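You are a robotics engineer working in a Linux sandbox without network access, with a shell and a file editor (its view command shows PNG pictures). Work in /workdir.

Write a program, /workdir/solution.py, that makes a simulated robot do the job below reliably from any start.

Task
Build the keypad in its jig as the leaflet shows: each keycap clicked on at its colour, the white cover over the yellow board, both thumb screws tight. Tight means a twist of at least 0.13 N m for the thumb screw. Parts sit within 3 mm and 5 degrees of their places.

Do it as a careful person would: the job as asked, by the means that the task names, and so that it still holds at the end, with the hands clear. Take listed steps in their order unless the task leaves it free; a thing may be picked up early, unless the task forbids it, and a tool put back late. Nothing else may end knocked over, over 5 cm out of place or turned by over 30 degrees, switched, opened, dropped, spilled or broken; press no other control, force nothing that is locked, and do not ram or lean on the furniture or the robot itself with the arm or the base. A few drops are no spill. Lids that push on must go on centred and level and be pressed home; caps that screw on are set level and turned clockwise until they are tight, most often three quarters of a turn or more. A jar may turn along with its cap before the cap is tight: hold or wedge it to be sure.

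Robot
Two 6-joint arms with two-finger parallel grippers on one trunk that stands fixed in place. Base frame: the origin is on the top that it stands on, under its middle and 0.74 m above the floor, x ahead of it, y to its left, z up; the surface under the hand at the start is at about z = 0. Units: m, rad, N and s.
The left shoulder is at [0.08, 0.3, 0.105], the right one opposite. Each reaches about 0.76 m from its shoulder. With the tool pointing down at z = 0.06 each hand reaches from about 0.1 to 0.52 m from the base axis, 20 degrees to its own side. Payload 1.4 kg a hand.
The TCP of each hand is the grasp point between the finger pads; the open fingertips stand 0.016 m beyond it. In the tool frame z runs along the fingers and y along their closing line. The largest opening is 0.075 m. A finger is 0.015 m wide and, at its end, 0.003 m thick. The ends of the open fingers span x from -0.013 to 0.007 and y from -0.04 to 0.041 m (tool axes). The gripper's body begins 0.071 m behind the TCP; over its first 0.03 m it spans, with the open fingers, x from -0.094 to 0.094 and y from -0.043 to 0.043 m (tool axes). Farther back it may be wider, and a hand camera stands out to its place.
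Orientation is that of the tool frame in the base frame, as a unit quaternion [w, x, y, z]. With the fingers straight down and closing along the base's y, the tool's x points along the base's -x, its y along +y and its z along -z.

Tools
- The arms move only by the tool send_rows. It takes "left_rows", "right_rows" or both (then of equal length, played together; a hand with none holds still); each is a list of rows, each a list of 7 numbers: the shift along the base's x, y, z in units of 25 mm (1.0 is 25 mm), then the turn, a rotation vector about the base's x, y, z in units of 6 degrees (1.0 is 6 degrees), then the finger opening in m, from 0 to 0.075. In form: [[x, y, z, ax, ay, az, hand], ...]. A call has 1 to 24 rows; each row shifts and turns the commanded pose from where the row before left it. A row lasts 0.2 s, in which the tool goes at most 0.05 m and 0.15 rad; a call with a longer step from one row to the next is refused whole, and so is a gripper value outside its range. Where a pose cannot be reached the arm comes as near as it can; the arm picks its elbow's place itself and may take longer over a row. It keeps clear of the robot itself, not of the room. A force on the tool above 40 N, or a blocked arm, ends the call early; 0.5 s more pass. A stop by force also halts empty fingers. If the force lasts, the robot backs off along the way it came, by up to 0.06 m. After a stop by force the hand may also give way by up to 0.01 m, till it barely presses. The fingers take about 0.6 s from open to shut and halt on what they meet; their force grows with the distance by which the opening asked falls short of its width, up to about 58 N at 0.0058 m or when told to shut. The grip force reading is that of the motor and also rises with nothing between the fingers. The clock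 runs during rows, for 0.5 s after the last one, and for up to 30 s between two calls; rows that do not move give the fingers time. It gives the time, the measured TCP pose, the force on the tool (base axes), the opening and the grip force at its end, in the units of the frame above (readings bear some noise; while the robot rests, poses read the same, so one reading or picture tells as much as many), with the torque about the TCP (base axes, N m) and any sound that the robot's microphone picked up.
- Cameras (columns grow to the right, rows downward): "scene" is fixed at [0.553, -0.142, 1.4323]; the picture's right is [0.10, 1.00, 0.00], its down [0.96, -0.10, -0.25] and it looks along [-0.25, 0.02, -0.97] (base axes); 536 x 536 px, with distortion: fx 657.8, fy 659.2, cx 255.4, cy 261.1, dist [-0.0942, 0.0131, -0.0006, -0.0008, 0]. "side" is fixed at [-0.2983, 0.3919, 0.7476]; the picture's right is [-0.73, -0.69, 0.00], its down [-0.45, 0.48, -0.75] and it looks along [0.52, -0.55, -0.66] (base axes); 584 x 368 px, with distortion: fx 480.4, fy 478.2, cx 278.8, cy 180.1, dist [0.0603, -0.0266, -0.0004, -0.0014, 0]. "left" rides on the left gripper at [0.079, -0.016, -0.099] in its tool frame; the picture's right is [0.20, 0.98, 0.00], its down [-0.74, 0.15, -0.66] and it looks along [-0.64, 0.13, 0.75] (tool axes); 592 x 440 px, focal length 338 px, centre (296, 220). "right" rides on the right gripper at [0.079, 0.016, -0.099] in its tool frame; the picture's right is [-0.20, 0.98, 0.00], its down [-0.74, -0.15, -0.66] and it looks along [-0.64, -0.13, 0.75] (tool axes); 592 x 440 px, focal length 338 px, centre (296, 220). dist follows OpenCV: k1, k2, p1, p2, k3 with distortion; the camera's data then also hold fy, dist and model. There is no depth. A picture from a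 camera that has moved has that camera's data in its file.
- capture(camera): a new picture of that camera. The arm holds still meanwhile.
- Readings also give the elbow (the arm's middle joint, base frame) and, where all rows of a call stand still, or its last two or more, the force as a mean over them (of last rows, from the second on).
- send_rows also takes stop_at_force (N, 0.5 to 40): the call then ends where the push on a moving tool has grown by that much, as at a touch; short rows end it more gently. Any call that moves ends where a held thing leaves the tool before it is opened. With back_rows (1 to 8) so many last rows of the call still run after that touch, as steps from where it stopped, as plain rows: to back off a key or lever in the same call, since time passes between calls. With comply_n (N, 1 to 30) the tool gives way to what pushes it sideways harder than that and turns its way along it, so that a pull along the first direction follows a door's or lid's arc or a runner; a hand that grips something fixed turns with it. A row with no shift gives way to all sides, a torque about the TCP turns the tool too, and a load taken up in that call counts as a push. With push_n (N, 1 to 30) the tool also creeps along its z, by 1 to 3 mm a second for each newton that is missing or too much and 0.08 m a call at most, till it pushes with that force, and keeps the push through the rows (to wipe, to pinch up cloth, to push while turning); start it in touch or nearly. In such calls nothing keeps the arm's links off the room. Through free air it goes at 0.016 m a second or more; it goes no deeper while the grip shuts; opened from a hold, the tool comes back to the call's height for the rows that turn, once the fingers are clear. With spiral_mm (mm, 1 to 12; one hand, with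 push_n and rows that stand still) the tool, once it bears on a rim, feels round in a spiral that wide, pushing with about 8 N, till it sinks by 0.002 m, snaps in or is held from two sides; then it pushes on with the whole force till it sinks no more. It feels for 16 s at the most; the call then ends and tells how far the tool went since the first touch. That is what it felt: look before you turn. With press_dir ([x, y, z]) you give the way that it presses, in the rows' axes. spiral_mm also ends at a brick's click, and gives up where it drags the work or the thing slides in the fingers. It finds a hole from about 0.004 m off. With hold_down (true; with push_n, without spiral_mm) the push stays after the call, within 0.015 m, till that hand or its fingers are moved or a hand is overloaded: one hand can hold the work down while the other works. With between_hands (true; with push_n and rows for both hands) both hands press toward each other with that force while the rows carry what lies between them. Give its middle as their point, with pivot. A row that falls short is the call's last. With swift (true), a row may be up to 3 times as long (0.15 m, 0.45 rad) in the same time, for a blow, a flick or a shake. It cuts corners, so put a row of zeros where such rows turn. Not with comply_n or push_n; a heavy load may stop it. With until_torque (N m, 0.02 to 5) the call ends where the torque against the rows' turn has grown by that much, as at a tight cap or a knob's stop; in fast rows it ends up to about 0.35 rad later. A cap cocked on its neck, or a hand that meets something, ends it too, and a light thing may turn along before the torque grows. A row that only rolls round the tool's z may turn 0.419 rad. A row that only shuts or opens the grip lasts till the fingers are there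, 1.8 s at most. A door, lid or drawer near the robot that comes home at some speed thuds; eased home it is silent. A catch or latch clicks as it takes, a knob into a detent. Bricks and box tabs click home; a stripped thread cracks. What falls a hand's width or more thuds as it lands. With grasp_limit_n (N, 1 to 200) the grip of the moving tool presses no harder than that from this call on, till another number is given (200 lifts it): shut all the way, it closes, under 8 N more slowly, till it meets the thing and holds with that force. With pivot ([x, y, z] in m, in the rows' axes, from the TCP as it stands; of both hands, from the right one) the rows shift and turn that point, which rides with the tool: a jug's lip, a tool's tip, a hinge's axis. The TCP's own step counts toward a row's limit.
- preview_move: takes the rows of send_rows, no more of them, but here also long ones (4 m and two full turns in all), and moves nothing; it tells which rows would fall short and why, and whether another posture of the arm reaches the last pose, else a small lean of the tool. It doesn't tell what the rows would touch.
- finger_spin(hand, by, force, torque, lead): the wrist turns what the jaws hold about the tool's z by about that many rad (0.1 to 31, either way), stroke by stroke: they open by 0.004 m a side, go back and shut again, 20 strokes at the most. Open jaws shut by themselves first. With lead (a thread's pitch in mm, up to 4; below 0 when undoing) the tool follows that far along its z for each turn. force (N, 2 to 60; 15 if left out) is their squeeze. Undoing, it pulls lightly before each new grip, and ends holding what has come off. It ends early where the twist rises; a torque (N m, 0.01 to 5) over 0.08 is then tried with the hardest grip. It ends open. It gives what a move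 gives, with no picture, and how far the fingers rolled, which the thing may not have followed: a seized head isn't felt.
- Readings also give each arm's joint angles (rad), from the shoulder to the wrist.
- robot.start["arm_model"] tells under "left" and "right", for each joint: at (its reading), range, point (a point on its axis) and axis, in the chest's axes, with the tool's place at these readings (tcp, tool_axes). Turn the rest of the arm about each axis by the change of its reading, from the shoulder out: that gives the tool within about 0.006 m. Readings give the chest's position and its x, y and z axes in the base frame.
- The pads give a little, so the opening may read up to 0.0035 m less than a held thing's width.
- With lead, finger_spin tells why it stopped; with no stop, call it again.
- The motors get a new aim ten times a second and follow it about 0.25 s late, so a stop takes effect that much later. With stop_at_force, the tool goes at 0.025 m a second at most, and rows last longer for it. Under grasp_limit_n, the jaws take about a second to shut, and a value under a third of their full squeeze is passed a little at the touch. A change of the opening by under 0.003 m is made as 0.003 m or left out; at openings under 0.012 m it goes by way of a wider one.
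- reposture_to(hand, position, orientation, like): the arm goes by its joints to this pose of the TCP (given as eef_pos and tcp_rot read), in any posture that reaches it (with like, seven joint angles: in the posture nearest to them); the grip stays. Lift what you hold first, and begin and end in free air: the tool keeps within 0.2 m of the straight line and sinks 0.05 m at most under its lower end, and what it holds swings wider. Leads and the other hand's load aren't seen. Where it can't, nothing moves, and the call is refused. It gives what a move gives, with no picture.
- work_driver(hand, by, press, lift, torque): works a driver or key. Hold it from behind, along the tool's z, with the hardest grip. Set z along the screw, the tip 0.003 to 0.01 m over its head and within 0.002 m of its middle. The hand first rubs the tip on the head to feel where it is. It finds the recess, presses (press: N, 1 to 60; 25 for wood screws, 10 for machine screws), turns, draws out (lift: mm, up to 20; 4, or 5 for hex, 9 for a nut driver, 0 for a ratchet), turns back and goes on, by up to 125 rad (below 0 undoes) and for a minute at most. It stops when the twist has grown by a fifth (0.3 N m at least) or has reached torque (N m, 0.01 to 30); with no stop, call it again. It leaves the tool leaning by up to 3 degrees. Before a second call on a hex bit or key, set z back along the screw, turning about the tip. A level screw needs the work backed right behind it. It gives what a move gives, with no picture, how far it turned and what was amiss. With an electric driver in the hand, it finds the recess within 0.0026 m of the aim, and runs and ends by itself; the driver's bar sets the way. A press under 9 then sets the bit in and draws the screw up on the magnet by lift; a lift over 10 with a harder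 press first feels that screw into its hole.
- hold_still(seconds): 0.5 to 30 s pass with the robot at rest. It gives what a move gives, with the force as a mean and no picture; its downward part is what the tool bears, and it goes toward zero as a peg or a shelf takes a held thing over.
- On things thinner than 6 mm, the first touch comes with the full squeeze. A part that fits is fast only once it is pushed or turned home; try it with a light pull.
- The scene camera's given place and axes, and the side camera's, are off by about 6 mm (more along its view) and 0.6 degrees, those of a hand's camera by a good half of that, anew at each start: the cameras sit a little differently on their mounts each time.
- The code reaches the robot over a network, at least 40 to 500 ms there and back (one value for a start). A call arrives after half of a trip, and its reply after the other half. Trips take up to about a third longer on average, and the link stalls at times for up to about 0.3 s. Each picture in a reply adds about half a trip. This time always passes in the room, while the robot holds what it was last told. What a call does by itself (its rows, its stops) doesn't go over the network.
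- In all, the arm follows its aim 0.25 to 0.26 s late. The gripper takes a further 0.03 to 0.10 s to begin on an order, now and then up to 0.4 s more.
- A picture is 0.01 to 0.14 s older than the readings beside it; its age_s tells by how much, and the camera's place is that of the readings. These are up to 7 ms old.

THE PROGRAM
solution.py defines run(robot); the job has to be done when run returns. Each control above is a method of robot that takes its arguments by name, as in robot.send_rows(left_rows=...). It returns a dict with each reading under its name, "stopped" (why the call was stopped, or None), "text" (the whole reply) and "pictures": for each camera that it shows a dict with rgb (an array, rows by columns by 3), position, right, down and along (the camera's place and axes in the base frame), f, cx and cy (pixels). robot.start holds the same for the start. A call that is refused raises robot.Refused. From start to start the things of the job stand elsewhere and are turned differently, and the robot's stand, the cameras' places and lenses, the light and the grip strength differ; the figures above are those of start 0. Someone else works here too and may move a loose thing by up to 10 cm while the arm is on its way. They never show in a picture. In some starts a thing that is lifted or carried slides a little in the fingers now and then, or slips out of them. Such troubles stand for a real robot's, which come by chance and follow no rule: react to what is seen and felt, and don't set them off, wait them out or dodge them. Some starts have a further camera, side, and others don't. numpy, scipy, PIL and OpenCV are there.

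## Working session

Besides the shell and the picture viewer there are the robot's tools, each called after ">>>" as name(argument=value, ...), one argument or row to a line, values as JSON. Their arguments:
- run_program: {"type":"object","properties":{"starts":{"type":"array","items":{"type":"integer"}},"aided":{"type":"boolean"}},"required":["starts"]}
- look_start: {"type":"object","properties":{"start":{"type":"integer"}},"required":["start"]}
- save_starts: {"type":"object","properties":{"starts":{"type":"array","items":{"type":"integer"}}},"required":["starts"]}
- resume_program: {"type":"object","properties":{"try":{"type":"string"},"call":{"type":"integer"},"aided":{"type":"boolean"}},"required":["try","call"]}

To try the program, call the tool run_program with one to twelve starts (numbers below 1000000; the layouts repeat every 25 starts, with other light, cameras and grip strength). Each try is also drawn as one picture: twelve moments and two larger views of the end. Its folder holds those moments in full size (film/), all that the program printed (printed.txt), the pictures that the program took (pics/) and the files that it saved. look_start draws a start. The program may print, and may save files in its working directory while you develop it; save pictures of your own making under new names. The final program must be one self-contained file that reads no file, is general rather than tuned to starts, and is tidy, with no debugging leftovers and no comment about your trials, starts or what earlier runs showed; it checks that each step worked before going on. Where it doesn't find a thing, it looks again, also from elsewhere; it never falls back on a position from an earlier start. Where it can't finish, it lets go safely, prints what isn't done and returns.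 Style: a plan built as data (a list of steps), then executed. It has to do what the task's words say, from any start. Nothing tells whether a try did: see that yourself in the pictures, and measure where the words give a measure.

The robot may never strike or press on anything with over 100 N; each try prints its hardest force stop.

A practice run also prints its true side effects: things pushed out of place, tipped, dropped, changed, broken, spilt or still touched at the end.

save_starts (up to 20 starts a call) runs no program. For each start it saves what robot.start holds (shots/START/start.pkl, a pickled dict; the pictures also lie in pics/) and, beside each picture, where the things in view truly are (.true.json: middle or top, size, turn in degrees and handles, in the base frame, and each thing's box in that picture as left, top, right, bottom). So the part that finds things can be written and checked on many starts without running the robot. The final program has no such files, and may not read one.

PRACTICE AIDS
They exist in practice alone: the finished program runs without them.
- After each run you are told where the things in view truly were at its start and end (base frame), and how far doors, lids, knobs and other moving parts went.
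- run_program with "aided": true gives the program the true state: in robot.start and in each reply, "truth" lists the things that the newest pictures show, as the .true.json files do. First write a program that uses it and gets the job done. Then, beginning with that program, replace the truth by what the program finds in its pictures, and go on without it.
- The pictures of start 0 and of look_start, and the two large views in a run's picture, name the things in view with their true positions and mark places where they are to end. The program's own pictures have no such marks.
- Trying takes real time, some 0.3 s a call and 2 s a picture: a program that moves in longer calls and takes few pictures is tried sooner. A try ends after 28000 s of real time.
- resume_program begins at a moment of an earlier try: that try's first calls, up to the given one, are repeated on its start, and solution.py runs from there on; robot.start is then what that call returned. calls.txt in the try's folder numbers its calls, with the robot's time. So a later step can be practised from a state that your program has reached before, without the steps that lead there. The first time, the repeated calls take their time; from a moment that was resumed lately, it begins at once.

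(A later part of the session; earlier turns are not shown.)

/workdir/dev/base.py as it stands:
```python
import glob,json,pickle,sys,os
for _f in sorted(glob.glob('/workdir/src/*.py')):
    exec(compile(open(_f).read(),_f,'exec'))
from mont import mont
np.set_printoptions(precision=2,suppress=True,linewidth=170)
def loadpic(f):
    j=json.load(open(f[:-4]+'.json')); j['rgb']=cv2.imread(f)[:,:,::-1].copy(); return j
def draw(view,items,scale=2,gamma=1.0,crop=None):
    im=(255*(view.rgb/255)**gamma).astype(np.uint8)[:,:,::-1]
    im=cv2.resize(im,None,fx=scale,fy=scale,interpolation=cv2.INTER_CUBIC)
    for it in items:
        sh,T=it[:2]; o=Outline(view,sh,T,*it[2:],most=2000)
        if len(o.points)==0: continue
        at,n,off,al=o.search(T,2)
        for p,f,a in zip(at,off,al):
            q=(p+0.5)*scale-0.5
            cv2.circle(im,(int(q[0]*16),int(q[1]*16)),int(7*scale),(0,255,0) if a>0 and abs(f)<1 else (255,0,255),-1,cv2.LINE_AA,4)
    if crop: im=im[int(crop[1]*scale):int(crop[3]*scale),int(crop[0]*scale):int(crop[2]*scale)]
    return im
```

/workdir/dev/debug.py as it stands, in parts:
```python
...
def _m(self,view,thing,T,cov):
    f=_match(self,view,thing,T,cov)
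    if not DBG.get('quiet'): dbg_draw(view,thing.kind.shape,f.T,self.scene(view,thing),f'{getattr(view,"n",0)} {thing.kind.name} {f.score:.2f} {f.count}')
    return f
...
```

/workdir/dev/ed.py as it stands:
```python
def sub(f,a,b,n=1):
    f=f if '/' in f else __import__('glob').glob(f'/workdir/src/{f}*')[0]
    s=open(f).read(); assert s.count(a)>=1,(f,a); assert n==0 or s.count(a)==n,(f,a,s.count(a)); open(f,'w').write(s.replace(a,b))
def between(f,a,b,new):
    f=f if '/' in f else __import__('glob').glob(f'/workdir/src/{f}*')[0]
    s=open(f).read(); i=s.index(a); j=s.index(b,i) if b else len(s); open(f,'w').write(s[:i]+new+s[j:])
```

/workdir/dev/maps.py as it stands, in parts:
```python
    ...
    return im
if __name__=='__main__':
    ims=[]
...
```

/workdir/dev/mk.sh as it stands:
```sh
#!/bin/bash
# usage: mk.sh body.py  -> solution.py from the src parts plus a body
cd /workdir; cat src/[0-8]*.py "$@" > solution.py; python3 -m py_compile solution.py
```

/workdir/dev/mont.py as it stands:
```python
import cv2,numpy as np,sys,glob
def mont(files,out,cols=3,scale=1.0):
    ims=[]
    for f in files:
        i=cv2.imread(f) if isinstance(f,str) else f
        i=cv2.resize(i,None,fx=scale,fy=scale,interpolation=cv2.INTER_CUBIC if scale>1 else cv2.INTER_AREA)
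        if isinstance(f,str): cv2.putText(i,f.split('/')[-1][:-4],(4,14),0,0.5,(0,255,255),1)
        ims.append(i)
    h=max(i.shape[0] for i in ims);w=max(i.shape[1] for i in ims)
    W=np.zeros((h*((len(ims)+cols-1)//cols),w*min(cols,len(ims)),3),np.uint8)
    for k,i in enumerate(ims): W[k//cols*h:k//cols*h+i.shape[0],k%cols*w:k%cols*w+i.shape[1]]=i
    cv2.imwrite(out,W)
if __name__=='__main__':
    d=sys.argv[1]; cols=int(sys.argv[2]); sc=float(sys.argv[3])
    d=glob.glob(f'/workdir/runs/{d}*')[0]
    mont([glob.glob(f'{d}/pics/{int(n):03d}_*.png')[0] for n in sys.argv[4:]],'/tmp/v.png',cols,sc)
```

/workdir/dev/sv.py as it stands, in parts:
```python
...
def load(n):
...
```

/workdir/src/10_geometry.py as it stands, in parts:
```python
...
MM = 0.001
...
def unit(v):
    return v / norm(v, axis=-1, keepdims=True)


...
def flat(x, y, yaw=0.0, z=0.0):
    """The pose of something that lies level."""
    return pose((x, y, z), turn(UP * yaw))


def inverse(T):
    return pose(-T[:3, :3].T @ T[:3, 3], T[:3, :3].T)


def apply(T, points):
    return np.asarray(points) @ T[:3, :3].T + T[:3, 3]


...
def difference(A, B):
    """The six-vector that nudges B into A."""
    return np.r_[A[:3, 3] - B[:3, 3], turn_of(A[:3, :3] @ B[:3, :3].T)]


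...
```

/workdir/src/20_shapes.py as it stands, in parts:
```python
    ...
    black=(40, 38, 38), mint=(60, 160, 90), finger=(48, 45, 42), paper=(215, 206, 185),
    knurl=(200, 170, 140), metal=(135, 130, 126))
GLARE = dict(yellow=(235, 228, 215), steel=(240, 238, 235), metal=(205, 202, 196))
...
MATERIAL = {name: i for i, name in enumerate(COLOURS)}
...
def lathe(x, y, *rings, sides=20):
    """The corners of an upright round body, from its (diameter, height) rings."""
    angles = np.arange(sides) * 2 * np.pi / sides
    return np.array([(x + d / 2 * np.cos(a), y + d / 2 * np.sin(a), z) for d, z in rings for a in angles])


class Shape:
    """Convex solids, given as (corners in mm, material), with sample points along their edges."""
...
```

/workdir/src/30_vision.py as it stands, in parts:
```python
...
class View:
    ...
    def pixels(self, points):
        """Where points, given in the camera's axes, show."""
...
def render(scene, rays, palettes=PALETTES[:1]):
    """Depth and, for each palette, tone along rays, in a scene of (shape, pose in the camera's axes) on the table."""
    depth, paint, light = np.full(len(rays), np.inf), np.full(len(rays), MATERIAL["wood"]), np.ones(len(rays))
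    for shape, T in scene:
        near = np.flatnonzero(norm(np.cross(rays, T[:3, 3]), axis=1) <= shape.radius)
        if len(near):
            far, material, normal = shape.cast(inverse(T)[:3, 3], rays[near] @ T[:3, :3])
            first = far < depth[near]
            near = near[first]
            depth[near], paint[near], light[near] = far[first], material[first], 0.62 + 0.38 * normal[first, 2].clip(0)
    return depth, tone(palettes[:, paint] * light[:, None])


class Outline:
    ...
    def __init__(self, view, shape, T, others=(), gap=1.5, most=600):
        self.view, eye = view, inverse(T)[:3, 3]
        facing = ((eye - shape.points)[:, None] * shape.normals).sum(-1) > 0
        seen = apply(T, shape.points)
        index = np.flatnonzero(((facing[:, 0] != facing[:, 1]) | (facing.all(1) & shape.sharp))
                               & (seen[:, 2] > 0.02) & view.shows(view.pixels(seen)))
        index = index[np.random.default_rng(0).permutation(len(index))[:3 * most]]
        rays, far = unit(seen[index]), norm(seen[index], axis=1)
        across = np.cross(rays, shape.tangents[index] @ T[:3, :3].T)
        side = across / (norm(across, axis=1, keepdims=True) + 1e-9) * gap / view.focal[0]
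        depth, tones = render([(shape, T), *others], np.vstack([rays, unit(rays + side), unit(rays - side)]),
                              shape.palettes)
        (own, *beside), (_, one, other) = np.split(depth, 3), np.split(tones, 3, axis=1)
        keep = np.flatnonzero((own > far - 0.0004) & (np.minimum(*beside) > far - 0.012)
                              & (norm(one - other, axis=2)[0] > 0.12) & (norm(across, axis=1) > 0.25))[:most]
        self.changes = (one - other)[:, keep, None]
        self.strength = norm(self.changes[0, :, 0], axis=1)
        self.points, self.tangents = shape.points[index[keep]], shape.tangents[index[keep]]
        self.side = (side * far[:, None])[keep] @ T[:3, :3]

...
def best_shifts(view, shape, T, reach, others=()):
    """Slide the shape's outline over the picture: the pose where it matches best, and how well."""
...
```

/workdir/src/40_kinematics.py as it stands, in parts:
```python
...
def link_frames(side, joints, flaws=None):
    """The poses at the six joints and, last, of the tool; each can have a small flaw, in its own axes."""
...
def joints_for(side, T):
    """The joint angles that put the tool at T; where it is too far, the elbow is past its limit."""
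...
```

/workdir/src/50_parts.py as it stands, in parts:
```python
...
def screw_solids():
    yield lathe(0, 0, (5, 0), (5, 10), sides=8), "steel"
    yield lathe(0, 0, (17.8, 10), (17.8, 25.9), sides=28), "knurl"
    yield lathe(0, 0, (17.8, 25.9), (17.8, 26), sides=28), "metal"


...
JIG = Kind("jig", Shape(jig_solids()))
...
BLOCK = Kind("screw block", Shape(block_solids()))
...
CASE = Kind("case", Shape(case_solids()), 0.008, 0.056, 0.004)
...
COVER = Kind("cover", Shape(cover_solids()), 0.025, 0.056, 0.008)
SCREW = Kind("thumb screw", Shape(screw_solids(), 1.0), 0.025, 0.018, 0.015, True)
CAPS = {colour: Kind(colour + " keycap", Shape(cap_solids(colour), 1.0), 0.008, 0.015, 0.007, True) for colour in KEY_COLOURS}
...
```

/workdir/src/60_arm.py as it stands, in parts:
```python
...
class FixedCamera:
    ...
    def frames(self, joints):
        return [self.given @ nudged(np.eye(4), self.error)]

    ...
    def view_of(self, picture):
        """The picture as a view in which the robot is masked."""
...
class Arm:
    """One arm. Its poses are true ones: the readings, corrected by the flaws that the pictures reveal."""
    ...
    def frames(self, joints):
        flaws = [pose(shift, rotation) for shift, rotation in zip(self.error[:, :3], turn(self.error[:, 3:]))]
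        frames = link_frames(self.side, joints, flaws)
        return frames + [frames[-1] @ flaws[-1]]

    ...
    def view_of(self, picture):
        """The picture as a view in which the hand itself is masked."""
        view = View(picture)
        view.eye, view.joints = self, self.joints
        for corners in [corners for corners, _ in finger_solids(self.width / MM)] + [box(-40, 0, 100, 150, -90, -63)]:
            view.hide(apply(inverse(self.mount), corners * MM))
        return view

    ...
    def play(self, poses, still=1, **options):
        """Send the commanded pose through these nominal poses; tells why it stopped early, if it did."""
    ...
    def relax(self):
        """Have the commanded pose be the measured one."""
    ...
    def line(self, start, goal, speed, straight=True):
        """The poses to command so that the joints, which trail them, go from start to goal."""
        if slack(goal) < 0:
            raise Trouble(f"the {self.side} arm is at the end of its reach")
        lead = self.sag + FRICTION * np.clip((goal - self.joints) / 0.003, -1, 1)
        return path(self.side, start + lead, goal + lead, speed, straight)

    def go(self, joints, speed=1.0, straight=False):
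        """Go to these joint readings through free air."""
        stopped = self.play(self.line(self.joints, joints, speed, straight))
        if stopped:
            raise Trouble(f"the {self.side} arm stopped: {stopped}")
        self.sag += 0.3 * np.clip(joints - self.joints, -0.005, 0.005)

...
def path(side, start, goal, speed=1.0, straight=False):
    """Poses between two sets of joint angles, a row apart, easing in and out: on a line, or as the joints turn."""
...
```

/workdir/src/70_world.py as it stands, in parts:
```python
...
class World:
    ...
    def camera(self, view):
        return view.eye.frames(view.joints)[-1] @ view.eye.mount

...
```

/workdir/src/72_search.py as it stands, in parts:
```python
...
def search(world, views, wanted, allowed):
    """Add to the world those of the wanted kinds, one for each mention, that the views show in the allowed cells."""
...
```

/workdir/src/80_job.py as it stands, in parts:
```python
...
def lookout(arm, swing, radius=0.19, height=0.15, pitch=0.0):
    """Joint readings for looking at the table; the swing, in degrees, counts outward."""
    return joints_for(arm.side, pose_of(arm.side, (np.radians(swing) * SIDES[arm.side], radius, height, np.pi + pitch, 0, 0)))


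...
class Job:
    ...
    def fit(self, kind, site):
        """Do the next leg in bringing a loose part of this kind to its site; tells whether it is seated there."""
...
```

```bash
cd /workdir; cat > /tmp/e1.py <<'EOF'
def run(robot):
    from scipy.optimize import brentq
    np.set_printoptions(precision=2,suppress=True,linewidth=200)
    arm=Arm(robot,'left'); arm.opening=0.03
    home=lookout(arm,0); arm.go(home)
    for z in (0.07,0.12):
      for q3 in (0.55,0.7,0.85,1.0,1.15):
        out=[]
        for q4 in (1.1,1.25,1.35,1.42,1.49):
            f=lambda q2: link_frames('left',np.array([0.0,q2,q3,q4,0,0.3]))[-1][2,3]-z
            q=np.array([0.0,brentq(f,0.2,1.4),q3,q4,0,0.3]); arm.sag[:]=0
            try: arm.play(arm.line(arm.joints,q,0.5,False),still=6)
            except Exception as e: out.append(str(e)[:20]); arm.relax(); break
            e=(arm.joints-q)*1e3
            out.append(f'{q4}: {e[1]:.0f},{e[2]:.0f},{e[3]:.0f} p{e[1:4].sum():.0f}')
            if abs(e[1:4].sum())>60: arm.relax(); break
        print(z,q3,' | '.join(out))
EOF
dev/mk.sh /tmp/e1.py
```

```text
(no output)
```

>>> run_program(
  starts=[13,8],
  aided=true,
)

```text
start 13: the program ran to its end; ended at 110 s after 49 calls; force stops 2, the hardest at 54 N; side effects: none; picture: runs/027_start13/film.png
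truly, at the start (base frame, m): grey keypad case middle [0.219, 0.215, 0.016], turned -78.0 degrees; yellow keypad board middle [0.182, 0.496, 0.019], turned -67.0 degrees; white keypad cover middle [0.468, 0.428, 0.011], turned -12.0 degrees; red keycap middle [0.115, -0.081, 0.008], turned -154.0 degrees; red keycap middle [0.357, -0.03, 0.008], turned -70.0 degrees; green keycap middle [0.251, -0.014, 0.008], turned 179.0 degrees; green keycap middle [0.19, -0.039, 0.008], turned -88.0 degrees; blue keycap middle [0.25, -0.209, 0.008], turned -177.0 degrees; blue keycap middle [0.335, -0.143, 0.008], turned -85.0 degrees; orange keycap middle [0.212, -0.003, 0.008], turned 60.0 degrees; orange keycap middle [0.239, -0.262, 0.008], turned -51.0 degrees; black keycap middle [0.291, -0.085, 0.008], turned -56.0 degrees; black keycap middle [0.438, -0.207, 0.008], turned -58.0 degrees; thumb screw middle [0.409, -0.061, 0.017], turned -75.0 degrees; thumb screw middle [0.421, -0.104, 0.017], turned -75.0 degrees; screw block middle [0.415, -0.082, 0.007], turned -75.0 degrees
truly, at the end (base frame, m): grey keypad case middle [0.219, 0.215, 0.016], turned -78.0 degrees; yellow keypad board middle [0.182, 0.496, 0.019], turned -67.0 degrees; white keypad cover middle [0.468, 0.428, 0.011], turned -12.0 degrees; red keycap middle [0.115, -0.081, 0.008], turned -154.0 degrees; red keycap middle [0.357, -0.03, 0.008], turned -70.0 degrees; green keycap middle [0.251, -0.014, 0.008], turned 179.0 degrees; green keycap middle [0.19, -0.039, 0.008], turned -88.0 degrees; blue keycap middle [0.25, -0.209, 0.008], turned -177.0 degrees; blue keycap middle [0.335, -0.143, 0.008], turned -85.0 degrees; orange keycap middle [0.212, -0.003, 0.008], turned 60.0 degrees; orange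 keycap middle [0.239, -0.262, 0.008], turned -51.0 degrees; black keycap middle [0.291, -0.085, 0.008], turned -56.0 degrees; black keycap middle [0.438, -0.207, 0.008], turned -58.0 degrees; thumb screw middle [0.409, -0.061, 0.017], turned -75.0 degrees; thumb screw middle [0.421, -0.104, 0.017], turned -75.0 degrees; screw block middle [0.415, -0.082, 0.007], turned -75.0 degrees
0.07 0.55 1.1: -118,44,66 p-9 | 1.25: -51,23,-67 p-94
0.07 0.7 1.1: -39,-13,21 p-31 | 1.25: -26,-22,-14 p-62
0.07 0.85 1.1: -27,2,-20 p-44 | 1.25: -2,9,-32 p-25 | 1.35: -0,10,-33 p-23 | 1.42: -4,17,-54 p-41 | 1.49: -8,12,-121 p-116
0.07 1.0 1.1: -6,16,-6 p5 | 1.25: 6,-9,5 p2 | 1.35: 0,-1,-0 p-1 | 1.42: 4,-9,-27 p-32 | 1.49: 2,2,-95 p-91
0.07 1.15 1.1: 2,2,-1 p4 | 1.25: 1,-0,2 p3 | 1.35: -1,4,-3 p0 | 1.42: 6,-12,-8 p-14 | 1.49: -0,1,-79 p-78
0.12 0.55 1.1: 4,12,97 p114
0.12 0.7 1.1: -2,4,-1 p1 | 1.25: 0,-5,3 p-1 | 1.35: -5,5,-15 p-15 | 1.42: 3,9,-78 p-66
0.12 0.85 1.1: -4,10,-4 p2 | 1.25: -10,13,-4 p-1 | 1.35: -2,16,-11 p3 | 1.42: -3,5,-39 p-37 | 1.49: -0,-1,-107 p-108
0.12 1.0 1.1: 0,1,3 p4 | 1.25: -1,4,-2 p0 | 1.35: -4,12,-9 p-0 | 1.42: 1,1,-15 p-13 | 1.49: -2,9,-81 p-74
0.12 1.15 1.1: -3,9,-2 p4 | 1.25: -7,10,-9 p-6 | 1.35: 1,-4,7 p5 | 1.42: 5,-4,3 p4 | 1.49: 2,0,-62 p-60

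start 8: the program ran to its end; ended at 100 s after 39 calls; force stops 1, the hardest at 52 N; side effects: none; picture: runs/027_start8/film.png
truly, at the start (base frame, m): grey keypad case middle [0.206, 0.216, 0.016], turned 100.0 degrees; yellow keypad board middle [0.219, 0.473, 0.019], turned -125.0 degrees; white keypad cover middle [0.406, 0.473, 0.011], turned -67.0 degrees; red keycap middle [0.153, -0.095, 0.008], turned -95.0 degrees; red keycap middle [0.27, 0.042, 0.008], turned 46.0 degrees; green keycap middle [0.173, -0.012, 0.008], turned -97.0 degrees; green keycap middle [0.195, -0.142, 0.008], turned -62.0 degrees; blue keycap middle [0.289, -0.157, 0.008], turned 15.0 degrees; orange keycap middle [0.333, -0.098, 0.008], turned -74.0 degrees; orange keycap middle [0.261, -0.211, 0.008], turned 106.0 degrees; black keycap middle [0.311, 0.001, 0.008], turned -82.0 degrees; black keycap middle [0.271, -0.097, 0.008], turned 51.0 degrees; thumb screw middle [0.45, 0.08, 0.013], turned -55.0 degrees; thumb screw middle [0.452, 0.001, 0.013], turned 107.0 degrees; leaflet middle [0.595, 0.172, 0.133], turned -91.0 degrees; screw block middle [0.385, -0.1, 0.007], turned -90.0 degrees
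truly, at the end (base frame, m): grey keypad case middle [0.206, 0.216, 0.016], turned 100.0 degrees; yellow keypad board middle [0.219, 0.473, 0.019], turned -125.0 degrees; white keypad cover middle [0.406, 0.473, 0.011], turned -67.0 degrees; red keycap middle [0.153, -0.095, 0.008], turned -95.0 degrees; red keycap middle [0.27, 0.042, 0.008], turned 46.0 degrees; green keycap middle [0.173, -0.012, 0.008], turned -97.0 degrees; green keycap middle [0.195, -0.142, 0.008], turned -62.0 degrees; blue keycap middle [0.289, -0.157, 0.008], turned 15.0 degrees; orange keycap middle [0.333, -0.098, 0.008], turned -74.0 degrees; orange keycap middle [0.261, -0.211, 0.008], turned 106.0 degrees; black keycap middle [0.311, 0.001, 0.008], turned -82.0 degrees; black keycap middle [0.271, -0.097, 0.008], turned 51.0 degrees; thumb screw middle [0.45, 0.08, 0.013], turned -55.0 degrees; thumb screw middle [0.452, 0.001, 0.013], turned 107.0 degrees; screw block middle [0.385, -0.1, 0.007], turned -90.0 degrees; leaflet middle [0.634, 0.169, 0.133], turned -96.0 degrees
0.07 0.55 1.1: -104,35,130 p61
0.07 0.7 1.1: -35,-21,68 p13 | 1.25: -24,-26,-59 p-108
0.07 0.85 1.1: -34,-6,-29 p-70
0.07 1.0 1.1: -8,20,-7 p5 | 1.25: -1,4,-6 p-3 | 1.35: 2,-5,-0 p-3 | 1.42: 8,-8,4 p4 | 1.49: 9,-4,-10 p-5
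0.07 1.15 1.1: -4,9,-6 p-0 | 1.25: -3,7,-2 p2 | 1.35: 0,-3,3 p0 | 1.42: -5,10,-4 p2 | 1.49: 0,3,-2 p1
0.12 0.55 1.1: -7,14,127 p134
0.12 0.7 1.1: 1,-1,28 p28 | 1.25: 3,-22,15 p-3 | 1.35: -9,22,-14 p-1 | 1.42: -4,13,-12 p-3 | 1.49: -1,8,-37 p-30
0.12 0.85 1.1: -4,17,-5 p8 | 1.25: -7,3,-4 p-9 | 1.35: 0,-1,-7 p-8 | 1.42: 1,-6,2 p-4 | 1.49: 9,-1,-18 p-10
0.12 1.0 1.1: 1,-3,4 p1 | 1.25: 3,-4,1 p-0 | 1.35: 1,-6,5 p-0 | 1.42: 4,1,5 p9 | 1.49: 2,-8,-5 p-12
0.12 1.15 1.1: 2,-7,14 p8 | 1.25: -1,-1,4 p2 | 1.35: 4,-7,5 p2 | 1.42: 6,2,-1 p6 | 1.49: 6,-5,1 p2
```

```bash
cd /workdir/dev; cat > /tmp/ck.py <<'EOF'
import sys; sys.path.insert(0,'/workdir/dev')
from base import *
import pickle as _pk
class Dummy:
    class Refused(Exception): pass
class _U(_pk.Unpickler):
    def persistent_load(s,p):
        if p=='robot': return Dummy()
        if p[:2]=='C:': return globals()[p[2:]]
        return {k.name:k for k in list(globals().values())+list(CAPS.values()) if isinstance(k,Kind)}[p[2:]]
    def find_class(s,m,n):
        return globals()[n] if n in globals() and m not in('numpy','builtins') and not m.startswith('numpy') else super().find_class(m,n)
def ck(run,n=-1):
    fs=sorted(glob.glob(f'/workdir/runs/{run}/ck*.pkl')); f=fs[n] if abs(n)<30 else [x for x in fs if int(x[-8:-4])==n][0]
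    return _U(open(f,'rb')).load()[0]
EOF
cp /tmp/ck.py /workdir/dev/ck.py
cat > /tmp/a32.py <<'EOF'
exec(open('/workdir/dev/ck.py').read())
from scipy.optimize import brentq
np.set_printoptions(precision=3)
for run,sat in (('025_start13',((1.15,1.428),(1.0,1.409),(0.85,1.383),(0.7,1.342),(0.47,1.29),(0.42,1.25))),('025_start8',((0.7,1.453),(0.468,1.387),(0.85,1.472)))):
    job=ck(run); arm=job.arms[0]
    for q3,q4 in sat:
        f=lambda q2: link_frames('left',np.array([0.0,q2,q3,q4,0,0.3]))[-1][2,3]-0.12
        q=np.array([0.0,brentq(f,0.2,1.4),q3,q4,0,0.3])
        T=arm.frames(q)[-1]
        print(run,q,'->',joints_for('left',T),(difference(T,link_frames('left',q)[-1])*[1e3,1e3,1e3,57.3,57.3,57.3]).round(1))
EOF
python3 /tmp/a32.py
```

```text
025_start13 [0.    0.542 1.15  1.428 0.    0.3  ] -> [ 0.014  0.587  1.101  1.535 -0.016  0.294] [-15.    7.3  -0.    0.9   5.9   1.1]
025_start13 [0.    0.631 1.    1.409 0.    0.3  ] -> [ 0.014  0.681  0.938  1.523 -0.016  0.294] [-15.3   7.6  -2.    0.8   5.9   1.2]
025_start13 [0.    0.719 0.85  1.383 0.    0.3  ] -> [ 0.013  0.778  0.769  1.508 -0.015  0.294] [-15.4   8.   -4.1   0.8   5.9   1.2]
025_start13 [0.    0.809 0.7   1.342 0.    0.3  ] -> [ 0.013  0.886  0.582  1.487 -0.015  0.295] [-15.4   8.4  -6.7   0.7   5.9   1.2]
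025_start13 [0.    0.948 0.47  1.29  0.    0.3  ] -> [ 0.013  1.078  0.24   1.492 -0.014  0.295] [-14.8   9.  -10.2   0.6   5.9   1.3]
025_start13 [0.    0.982 0.42  1.25  0.    0.3  ] -> [ 0.013  1.088  0.24   1.427 -0.014  0.296] [-14.5   9.1 -11.5   0.6   5.9   1.3]
025_start8 [0.    0.805 0.7   1.453 0.    0.3  ] -> [0.001 0.833 0.663 1.519 0.004 0.323] [-9.3  0.7 -3.1 -0.   3.3 -1.3]
025_start8 [0.    0.939 0.468 1.387 0.    0.3  ] -> [0.001 1.    0.363 1.489 0.003 0.324] [-9.1  0.9 -5.1  0.2  3.3 -1.3]
025_start8 [0.    0.721 0.85  1.472 0.    0.3  ] -> [0.001 0.744 0.824 1.532 0.004 0.323] [-9.3  0.6 -2.  -0.2  3.3 -1.3]
```

```bash
cd /workdir
ls runs/025_start8/pics | sed -n '1,6p;200,206p'; ls runs/025_start8/pics | wc -l; grep -c capture runs/025_start8/calls.txt; grep -n 'thumb' runs/025_start8/log.txt | grep -v spin | cut -c1-150 | sed -n '1,200p' | grep -A6 'pick thumb' | head -40
```

```text
000_left.json
000_left.png
000_right.json
000_right.png
000_scene.json
000_scene.png
459_left.png
461_left.json
461_left.png
479_left.json
479_left.png
497_left.json
497_left.png
212
102
220: 286  pick thumb screw [441.3 79.3 0.0 yaw 0.0 tilt 0.0] left cost 0.0 lean -0
221: 289    look jig 0.63 cover 1.00 case 0.97 thumb 0.73 thumb 0.83 [441.2 79.6 0.0 yaw 0.0 tilt 0.0] TRUE [450.0 80.0 0.0 yaw -55.0 tilt 0.0] 0
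223: 293    look thumb* 0.70 jig 0.63 cover 1.00 case 0.96 thumb 0.82 [442.0 79.0 35.3 yaw 0.0 tilt 0.3] TRUE [451.0 79.0 36.0 yaw -55.0 tilt 0.0] 1
225: 293  put thumb screw [325.1 276.3 36.6 yaw -89.9 tilt 0.0] 0.0065 cost 0.4 tool x [-0.97, -0.26, 0.01]
226: 296    look thumb* 0.66 jig 0.83 cover 0.99 case 0.80 off [ 0.8 -0.  25.1][0.3 0.3 0. ] TRUE [ 0. -1. 27.] tilt 0,0
227: 298    look thumb* 0.74 jig 0.92 cover 0.95 case 0.81 off [-1.7 -0.4  8.2][-0.2  0.7  0. ] TRUE [-2. -1. 10.] tilt 0,0
230: 300    SEATED thumb screw 0.0065
--
234: 303  pick thumb screw [443.3 0.5 0.0 yaw 0.0 tilt 0.0] left cost 0.5 lean -10
235: 306    look thumb 0.86 [444.2 0.2 0.0 yaw 0.0 tilt 0.0] TRUE [452.0 1.0 0.0 yaw 107.0 tilt 0.0] 0
237: 310    look thumb* 0.46 thumb* 0.62 thumb* 0.57 [445.6 -2.8 31.0 yaw -0.1 tilt 0.6] TRUE [453.0 -1.0 32.0 yaw 107.0 tilt 0.0] 1
239: 314 TROUBLE the thumb screw is not seen in the fingers
240: 315  pick thumb screw [443.9 -0.5 0.3 yaw -0.6 tilt 0.0] left cost 0.6 lean -10
241: 318    look thumb 0.86 [444.1 -0.5 0.3 yaw -0.6 tilt 0.0] TRUE [452.0 0.0 0.0 yaw 106.0 tilt 0.0] 0
243: 322    look thumb* 0.66 [447.8 -0.2 33.9 yaw -0.5 tilt 1.2] TRUE [453.0 1.0 35.0 yaw 106.0 tilt 0.0] 1
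245: 322  put thumb screw [325.1 64.2 36.5 yaw -89.9 tilt 0.0] 0.0065 cost 0.3 tool x [-0.7, 0.69, -0.16]
246: 325    look thumb* 0.60 jig 0.79 cover 1.00 case 0.67 off [-2.   1.8 23.8][0.1 0.1 0. ] TRUE [-3.  3. 26.] tilt 1,0
247: 327    look thumb* 0.66 jig 0.82 cover 0.99 case 0.97 off [-0.6  0.6  9. ][-0. -0. -0.] TRUE [-2.  2. 11.] tilt 1,0
250: 329    SEATED thumb screw 0.0065
```

```bash
cd /workdir/dev; ls ../runs/025_start8/pics/*.png | xargs -n1 basename | tr '\n' ' ' | cut -c1-1400; echo; grep capture ../runs/025_start8/calls.txt | awk '{print $1}' | tr '\n' ' '
```

```text
000_left.png 000_right.png 000_scene.png 000_side.png 005_left.png 007_left.png 009_left.png 012_left.png 014_right.png 017_right.png 019_right.png 021_right.png 024_left.png 026_right.png 027_scene.png 031_left.png 034_left.png 039_left.png 047_left.png 050_left.png 052_left.png 056_left.png 059_left.png 063_left.png 068_left.png 072_left.png 074_left.png 078_left.png 081_left.png 085_left.png 090_left.png 094_left.png 096_left.png 105_left.png 111_left.png 114_left.png 116_left.png 124_left.png 129_left.png 132_left.png 135_left.png 143_left.png 149_left.png 152_left.png 154_left.png 165_left.png 169_left.png 172_left.png 175_left.png 185_right.png 189_right.png 193_right.png 204_left.png 209_left.png 212_left.png 214_left.png 223_left.png 229_left.png 232_left.png 234_left.png 244_right.png 246_right.png 252_right.png 255_right.png 257_right.png 268_left.png 270_left.png 275_left.png 278_left.png 280_left.png 287_left.png 293_left.png 296_left.png 298_left.png 308_left.png 312_left.png 317_left.png 319_left.png 322_left.png 326_left.png 329_left.png 333_left.png 336_left.png 338_left.png 344_left.png 347_left.png 351_left.png 359_left.png 364_left.png 367_left.png 369_left.png 374_left.png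 377_left.png 379_left.png 395_left.png 412_left.png 431_left.png 450_left.png 456_left.png 459_left.png 461_left.png 479_left.png 497_left.png 514_left.png 532_left.png 539_left.png 

4 6 8 10 12 14 16 18 20 22 23 26 28 32 39 41 43 46 49 52 56 59 61 64 67 70 74 77 79 86 91 94 96 103 107 110 112 119 124 127 129 138 142 145 147 156 160 163 173 178 181 183 191 196 199 201 210 212 217 220 222 232 234 238 241 243 250 255 258 260 269 273 278 280 283 286 289 293 296 298 303 306 310 318 322 325 327 332 335 337 351 366 383 400 406 409 411 427 444 460 477 483 
```

```bash
cd /workdir/dev; cat >> ck.py <<'EOF'
def picfiles(run):
    calls=[int(l.split()[0]) for l in open(f'/workdir/runs/{run}/calls.txt') if 'capture' in l and l.split()[0].isdigit()]
    fs=[f for f in sorted(glob.glob(f'/workdir/runs/{run}/pics/*.png'),key=lambda f:int(os.path.basename(f).split('_')[0])) if not os.path.basename(f).startswith('000')]
    return dict(zip(calls,fs))
EOF
cat > /tmp/a33.py <<'EOF'
exec(open('/workdir/dev/ck.py').read())
import re
ims=[]
for run in ('025_start8','025_start2','025_start3','025_start5'):
    P=picfiles(run); L=open(f'/workdir/runs/{run}/log.txt').read().split('\n')
    n=0
    for i,l in enumerate(L):
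        if 'pick thumb' in l and n<2:
            n+=1
            ls=[int(x.split()[0]) for x in L[i:i+12] if ' look ' in x][:3]
            for c in ls:
                im=cv2.imread(P[c]); ims.append(cv2.resize(im[130:330,196:396],None,fx=1.6,fy=1.6,interpolation=cv2.INTER_CUBIC))
rows=[np.hstack(ims[i:i+6]) for i in range(0,len(ims)-5,6)]
cv2.imwrite('/tmp/v.png',np.vstack(rows))
EOF
python3 /tmp/a33.py
```

```text
(no output)
```

View /tmp/v.png

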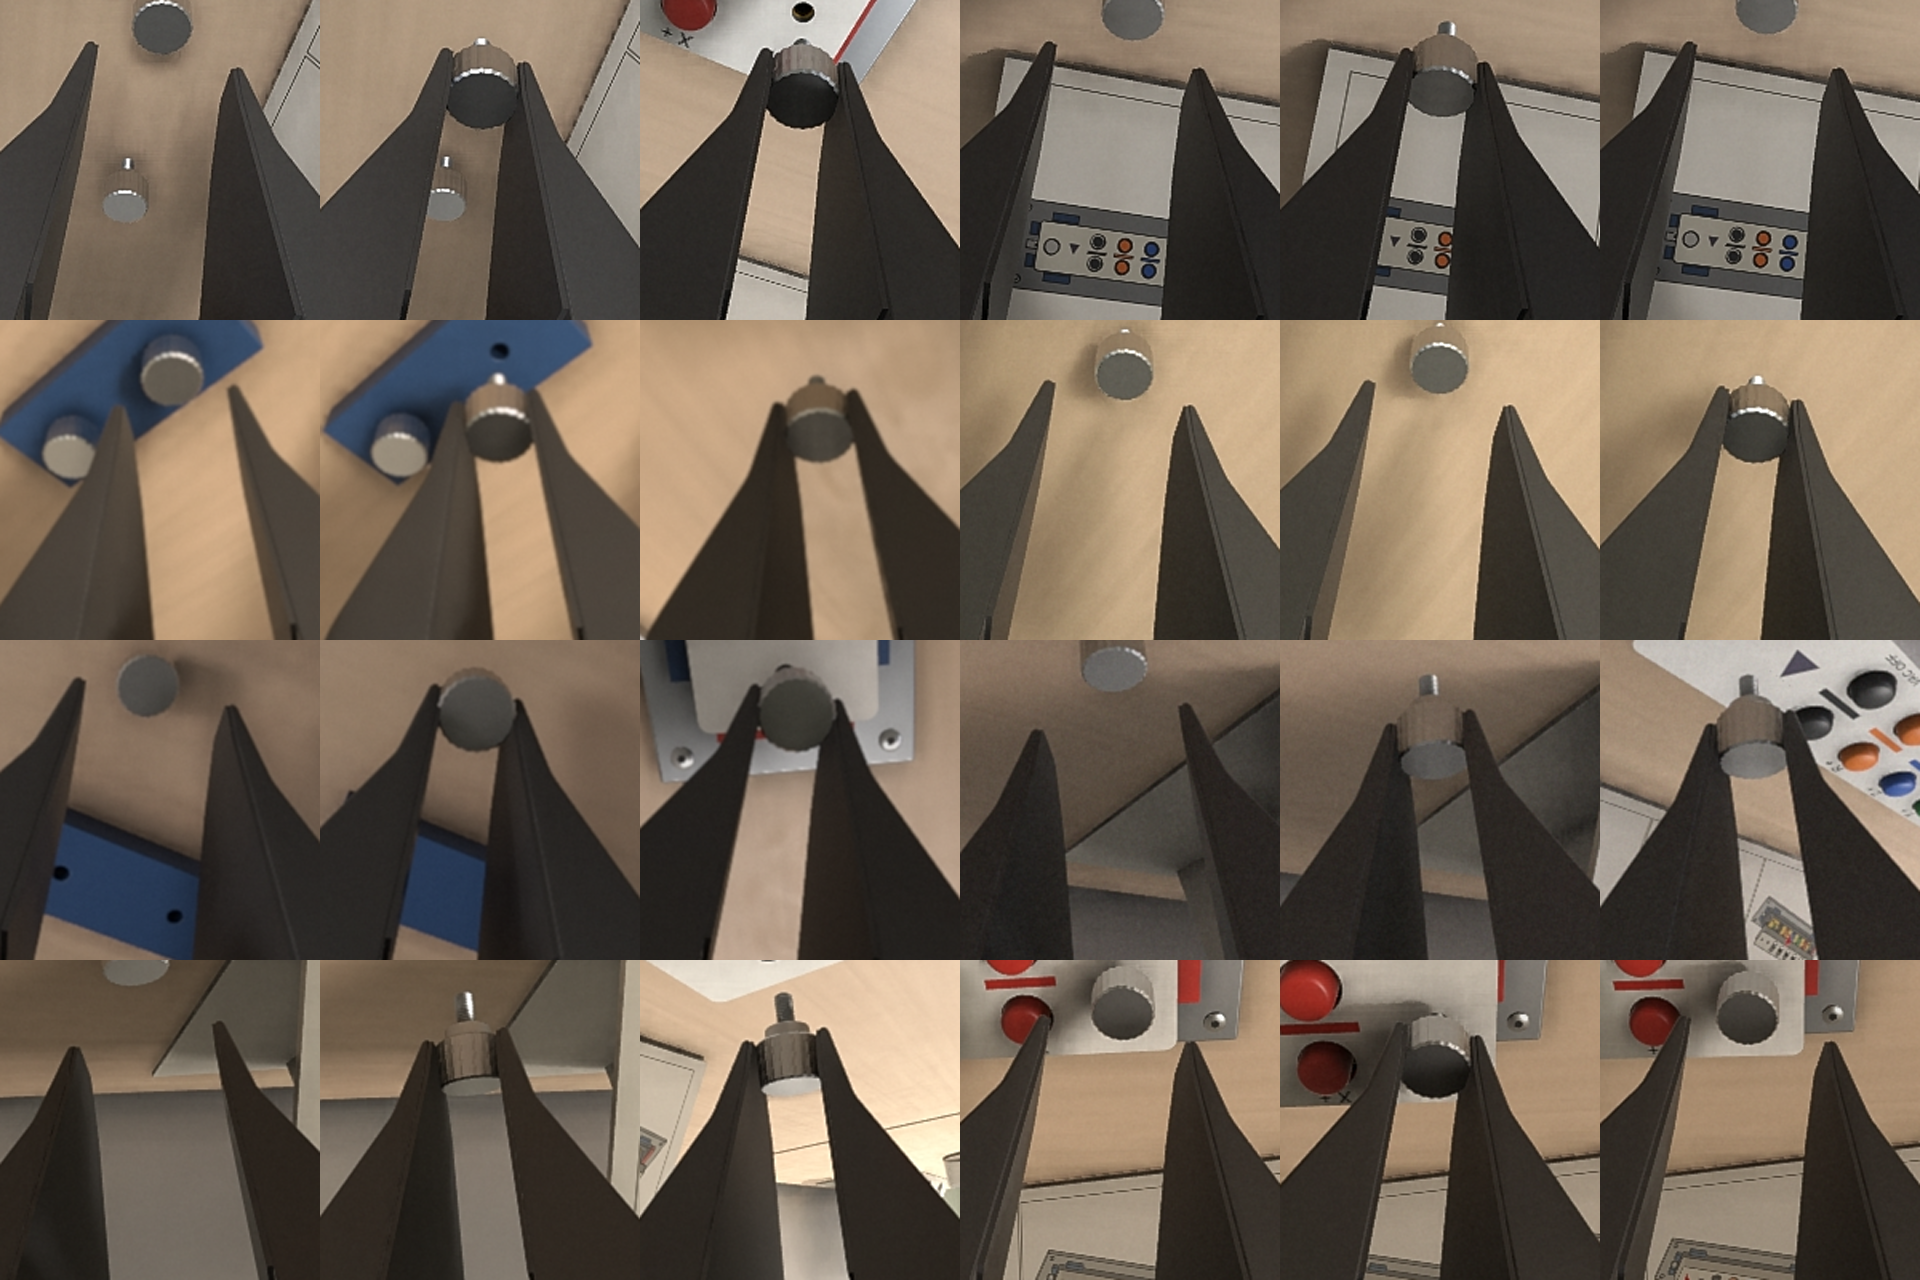

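```bash
cd /workdir/dev; cat > screwset.py <<'EOF'
exec(open('/workdir/dev/ck.py').read())
import re
def screwset(runs):
    D=[]
    for run in runs:
        P=picfiles(run); L=open(f'/workdir/runs/{run}/log.txt').read().split('\n'); job=ck(run)
        rec=pickle.load(open(f'/workdir/runs/{run}/rec.pkl','rb')); cur=None; site=None
        for l in L:
            if 'STEP tighten' in l: break
            if ' pick ' in l or ' put ' in l and 'STEP' not in l:
                cur='thumb' in l
                if ' put ' in l: site=np.array(re.search(r'\[(\S+) (\S+) (\S+) yaw',l).groups(),float)
            if ' look ' in l and cur:
                c=int(l.split()[0]); m=re.search(r'off \[([^\]]*)\]',l)
                p=site+np.array(m.group(1).split(),float) if m else np.array(re.search(r'\[(\S+) (\S+) (\S+) yaw',l).groups(),float)
                side=P[c].split('_')[-1][:-4]; arm=job.arms[side=='right']
                r=[r for r in rec if r['call']<c and r['side']==side][-1]
                held='thumb*' in l; arm.joints=r['q']; arm.width=0.0165 if held else 0.034
                v=arm.view_of(loadpic(P[c])); cam=job.world.camera(v); into=inverse(cam)
                others=[(t.kind.shape,into@t.T) for t in job.world.things if t.kind in (JIG,COVER,CASE,BLOCK)]
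                D.append(dict(run=run,call=c,view=v,T=into@flat(p[0]*MM,p[1]*MM,0,p[2]*MM),held=held,others=others))
    return D
EOF
cat > /tmp/a34.py <<'EOF'
exec(open('/workdir/dev/screwset.py').read())
D=screwset(['025_start8','025_start2','025_start3','025_start5']); print(len(D))
def model(d=17.8,low=13.5,cd=14,ch=0.8,top=26,sh=10,sd=5):
    return Shape([(lathe(0,0,(sd,0),(sd,sh),sides=8),'steel'),(lathe(0,0,(cd,sh),(cd,low),sides=20),'knurl'),
       (lathe(0,0,(d,low),(d,top-ch),sides=28),'knurl'),(lathe(0,0,(d-2*ch,top-ch),(d-2*ch,top),sides=28),'metal')],1.0) if ch else Shape([(lathe(0,0,(sd,0),(sd,sh),sides=8),'steel'),(lathe(0,0,(cd,sh),(cd,low),sides=20),'knurl'),
       (lathe(0,0,(d,low),(d,top-0.1),sides=28),'knurl'),(lathe(0,0,(d,top-0.1),(d,top),sides=28),'metal')],1.0)
def ev(sh,show=False):
    S=[];ims=[]
    for d in D:
        u=unit(d['T'][:3,3]); cov=block_diag(np.eye(3)*0.002**2,np.eye(3)*0.01**2)
        r=best_shifts(d['view'],sh,d['T'],10,d['others'])[0]
        f=fit(d['view'],sh,r,np.linalg.inv(cov),d['others'],(5,3,2,2),d['T']); S.append(f.score)
        if show:
            c=d['view'].pixels(apply(f.T,[(0,0,0.016)]))[0].astype(int)
            im=draw(d['view'],[(sh,f.T,d['others'])],3,0.8,(c[0]-38,c[1]-40,c[0]+38,c[1]+36)); cv2.putText(im,f'{f.score:.2f}',(3,20),0,0.7,(0,255,255),2); ims.append(im)
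    if show:
        ims=[i for i in ims if i.shape==ims[0].shape][::2][:40]
        cv2.imwrite('/tmp/v.png',np.vstack([np.hstack(ims[i:i+8]) for i in range(0,len(ims)-7,8)]))
    S=np.array(S); h=np.array([d['held'] for d in D])
    return f'held {S[h].mean():.3f} min {S[h].min():.2f} free {S[~h].mean():.3f} min {S[~h].min():.2f}'
if __name__=='__main__':
    print('old',ev(SCREW.shape))
    for k in (dict(ch=0),dict(ch=0.8),dict(ch=0,low=12.5),dict(ch=0,low=14.5),dict(ch=0,low=15.5),dict(ch=0,cd=12),dict(ch=0,d=17.2),dict(ch=0,d=18.3)): print(k,ev(model(**k)))
    ev(model(ch=0),True)
EOF
python3 /tmp/a34.py
```

```text
57
old held 0.570 min 0.31 free 0.690 min 0.52
{'ch': 0} held 0.638 min 0.26 free 0.704 min 0.52
{'ch': 0.8} held 0.616 min 0.30 free 0.624 min 0.45
{'ch': 0, 'low': 12.5} held 0.633 min 0.26 free 0.699 min 0.56
{'ch': 0, 'low': 14.5} held 0.622 min 0.27 free 0.701 min 0.53
{'ch': 0, 'low': 15.5} held 0.599 min 0.24 free 0.693 min 0.54
{'ch': 0, 'cd': 12} held 0.629 min 0.26 free 0.716 min 0.52
{'ch': 0, 'd': 17.2} held 0.680 min 0.33 free 0.686 min 0.50
{'ch': 0, 'd': 18.3} held 0.632 min 0.35 free 0.692 min 0.41
```

View /tmp/v.png

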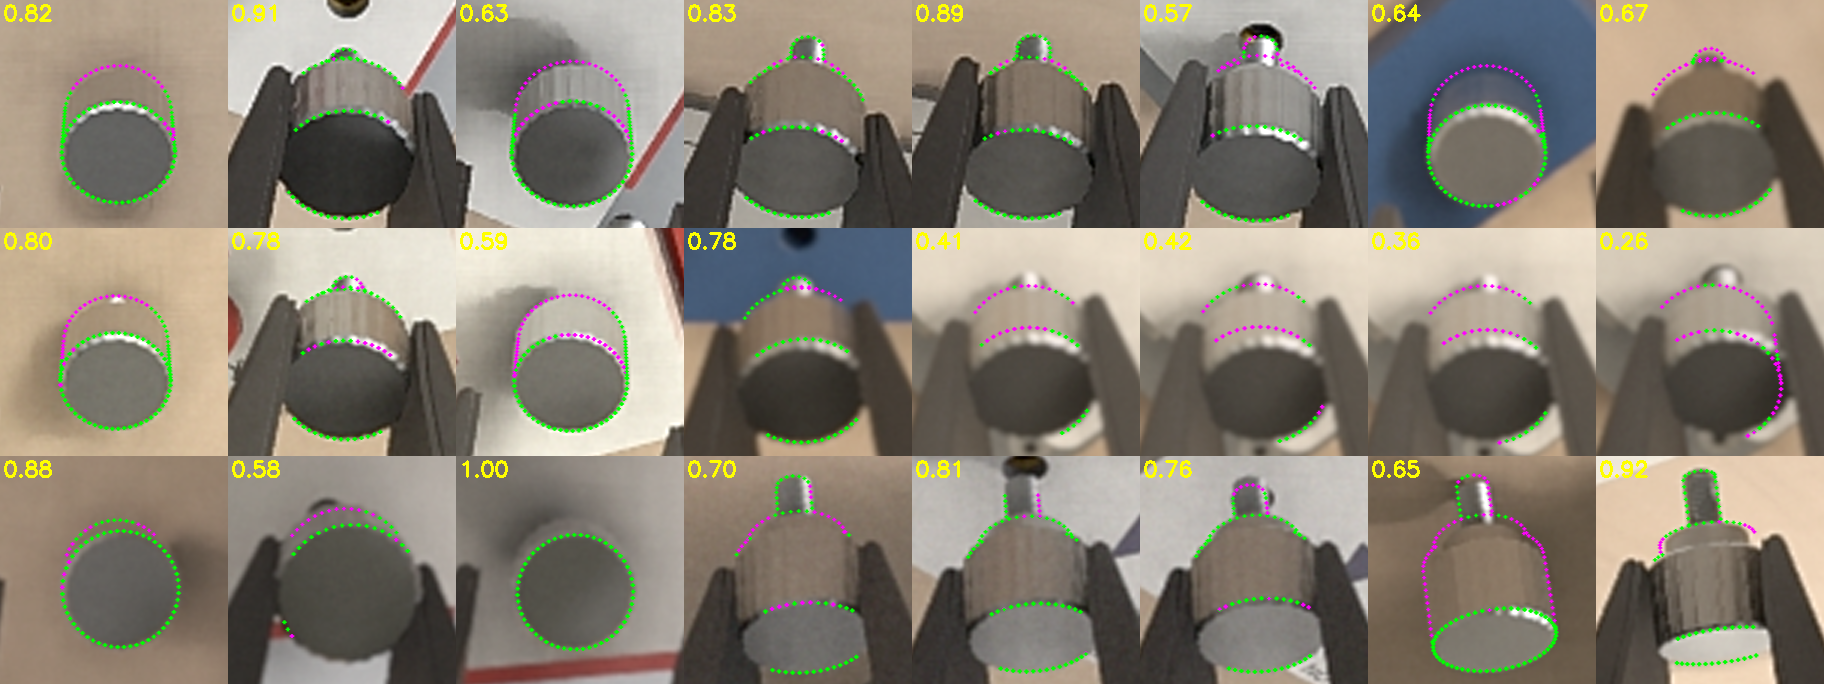

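```bash
cd /workdir/dev; python3 - <<'EOF'
from ed import *
sub('30','''            near = near[first]
            depth[near], paint[near], light[near] = far[first], material[first], 0.62 + 0.38 * normal[first, 2].clip(0)
''','''            near, mirror = near[first], material[first] == MATERIAL["mirror"]
            depth[near], paint[near] = far[first], np.where(mirror, paint[near], material[first])
            light[near] = np.where(mirror, 0.85 * light[near], 0.62 + 0.38 * normal[first, 2].clip(0))
''')
sub('30','render([(shape, T), *others],','render([*others, (shape, T)],')
sub('20','knurl=(200, 170, 140)','mirror=(192, 163, 132)')
sub('50','''    yield lathe(0, 0, (17.8, 10), (17.8, 25.9), sides=28), "knurl"
    yield lathe(0, 0, (17.8, 25.9), (17.8, 26), sides=28), "metal"''','''    yield lathe(0, 0, (13.5, 10), (13.5, 13.5)), "mirror"
    yield lathe(0, 0, (17.8, 13.5), (17.8, 25.5), sides=28), "mirror"
    yield lathe(0, 0, (17.2, 25.9), (17.2, 26), sides=28), "metal"''')
EOF
cat > /tmp/a35.py <<'EOF'
exec(open('/tmp/a34.py').read().split("if __name__")[0])
D=[d for d in D if not (d['run']=='025_start3' and d['call']>470 and d['held'] and 0)]
def model(d=17.2,dh=17.8,top=25.5,sd=5):
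    return Shape([(lathe(0,0,(sd,0),(sd,10),sides=8),'steel'),(lathe(0,0,(13.5,10),(13.5,13.5)),'mirror'),(lathe(0,0,(dh,13.5),(dh,top),sides=28),'mirror'),(lathe(0,0,(d,25.9),(d,26),sides=28),'metal')],1.0)
for k in (dict(),dict(d=16.6),dict(d=16.9),dict(d=17.5),dict(d=17.8),dict(d=17.2,dh=17.2,top=25.9),dict(d=16.8,dh=16.8,top=25.9),dict(sd=4.6)): print(k,ev(model(**k)))
ev(model(),True)
EOF
python3 /tmp/a35.py
```

```text
57
{} held 0.583 min 0.29 free 0.758 min 0.58
{'d': 16.6} held 0.633 min 0.24 free 0.762 min 0.58
{'d': 16.9} held 0.608 min 0.30 free 0.735 min 0.44
{'d': 17.5} held 0.673 min 0.35 free 0.783 min 0.45
{'d': 17.8} held 0.678 min 0.34 free 0.757 min 0.40
{'d': 17.2, 'dh': 17.2, 'top': 25.9} held 0.667 min 0.31 free 0.857 min 0.57
{'d': 16.8, 'dh': 16.8, 'top': 25.9} held 0.682 min 0.24 free 0.842 min 0.38
{'sd': 4.6} held 0.582 min 0.29 free 0.761 min 0.58
```

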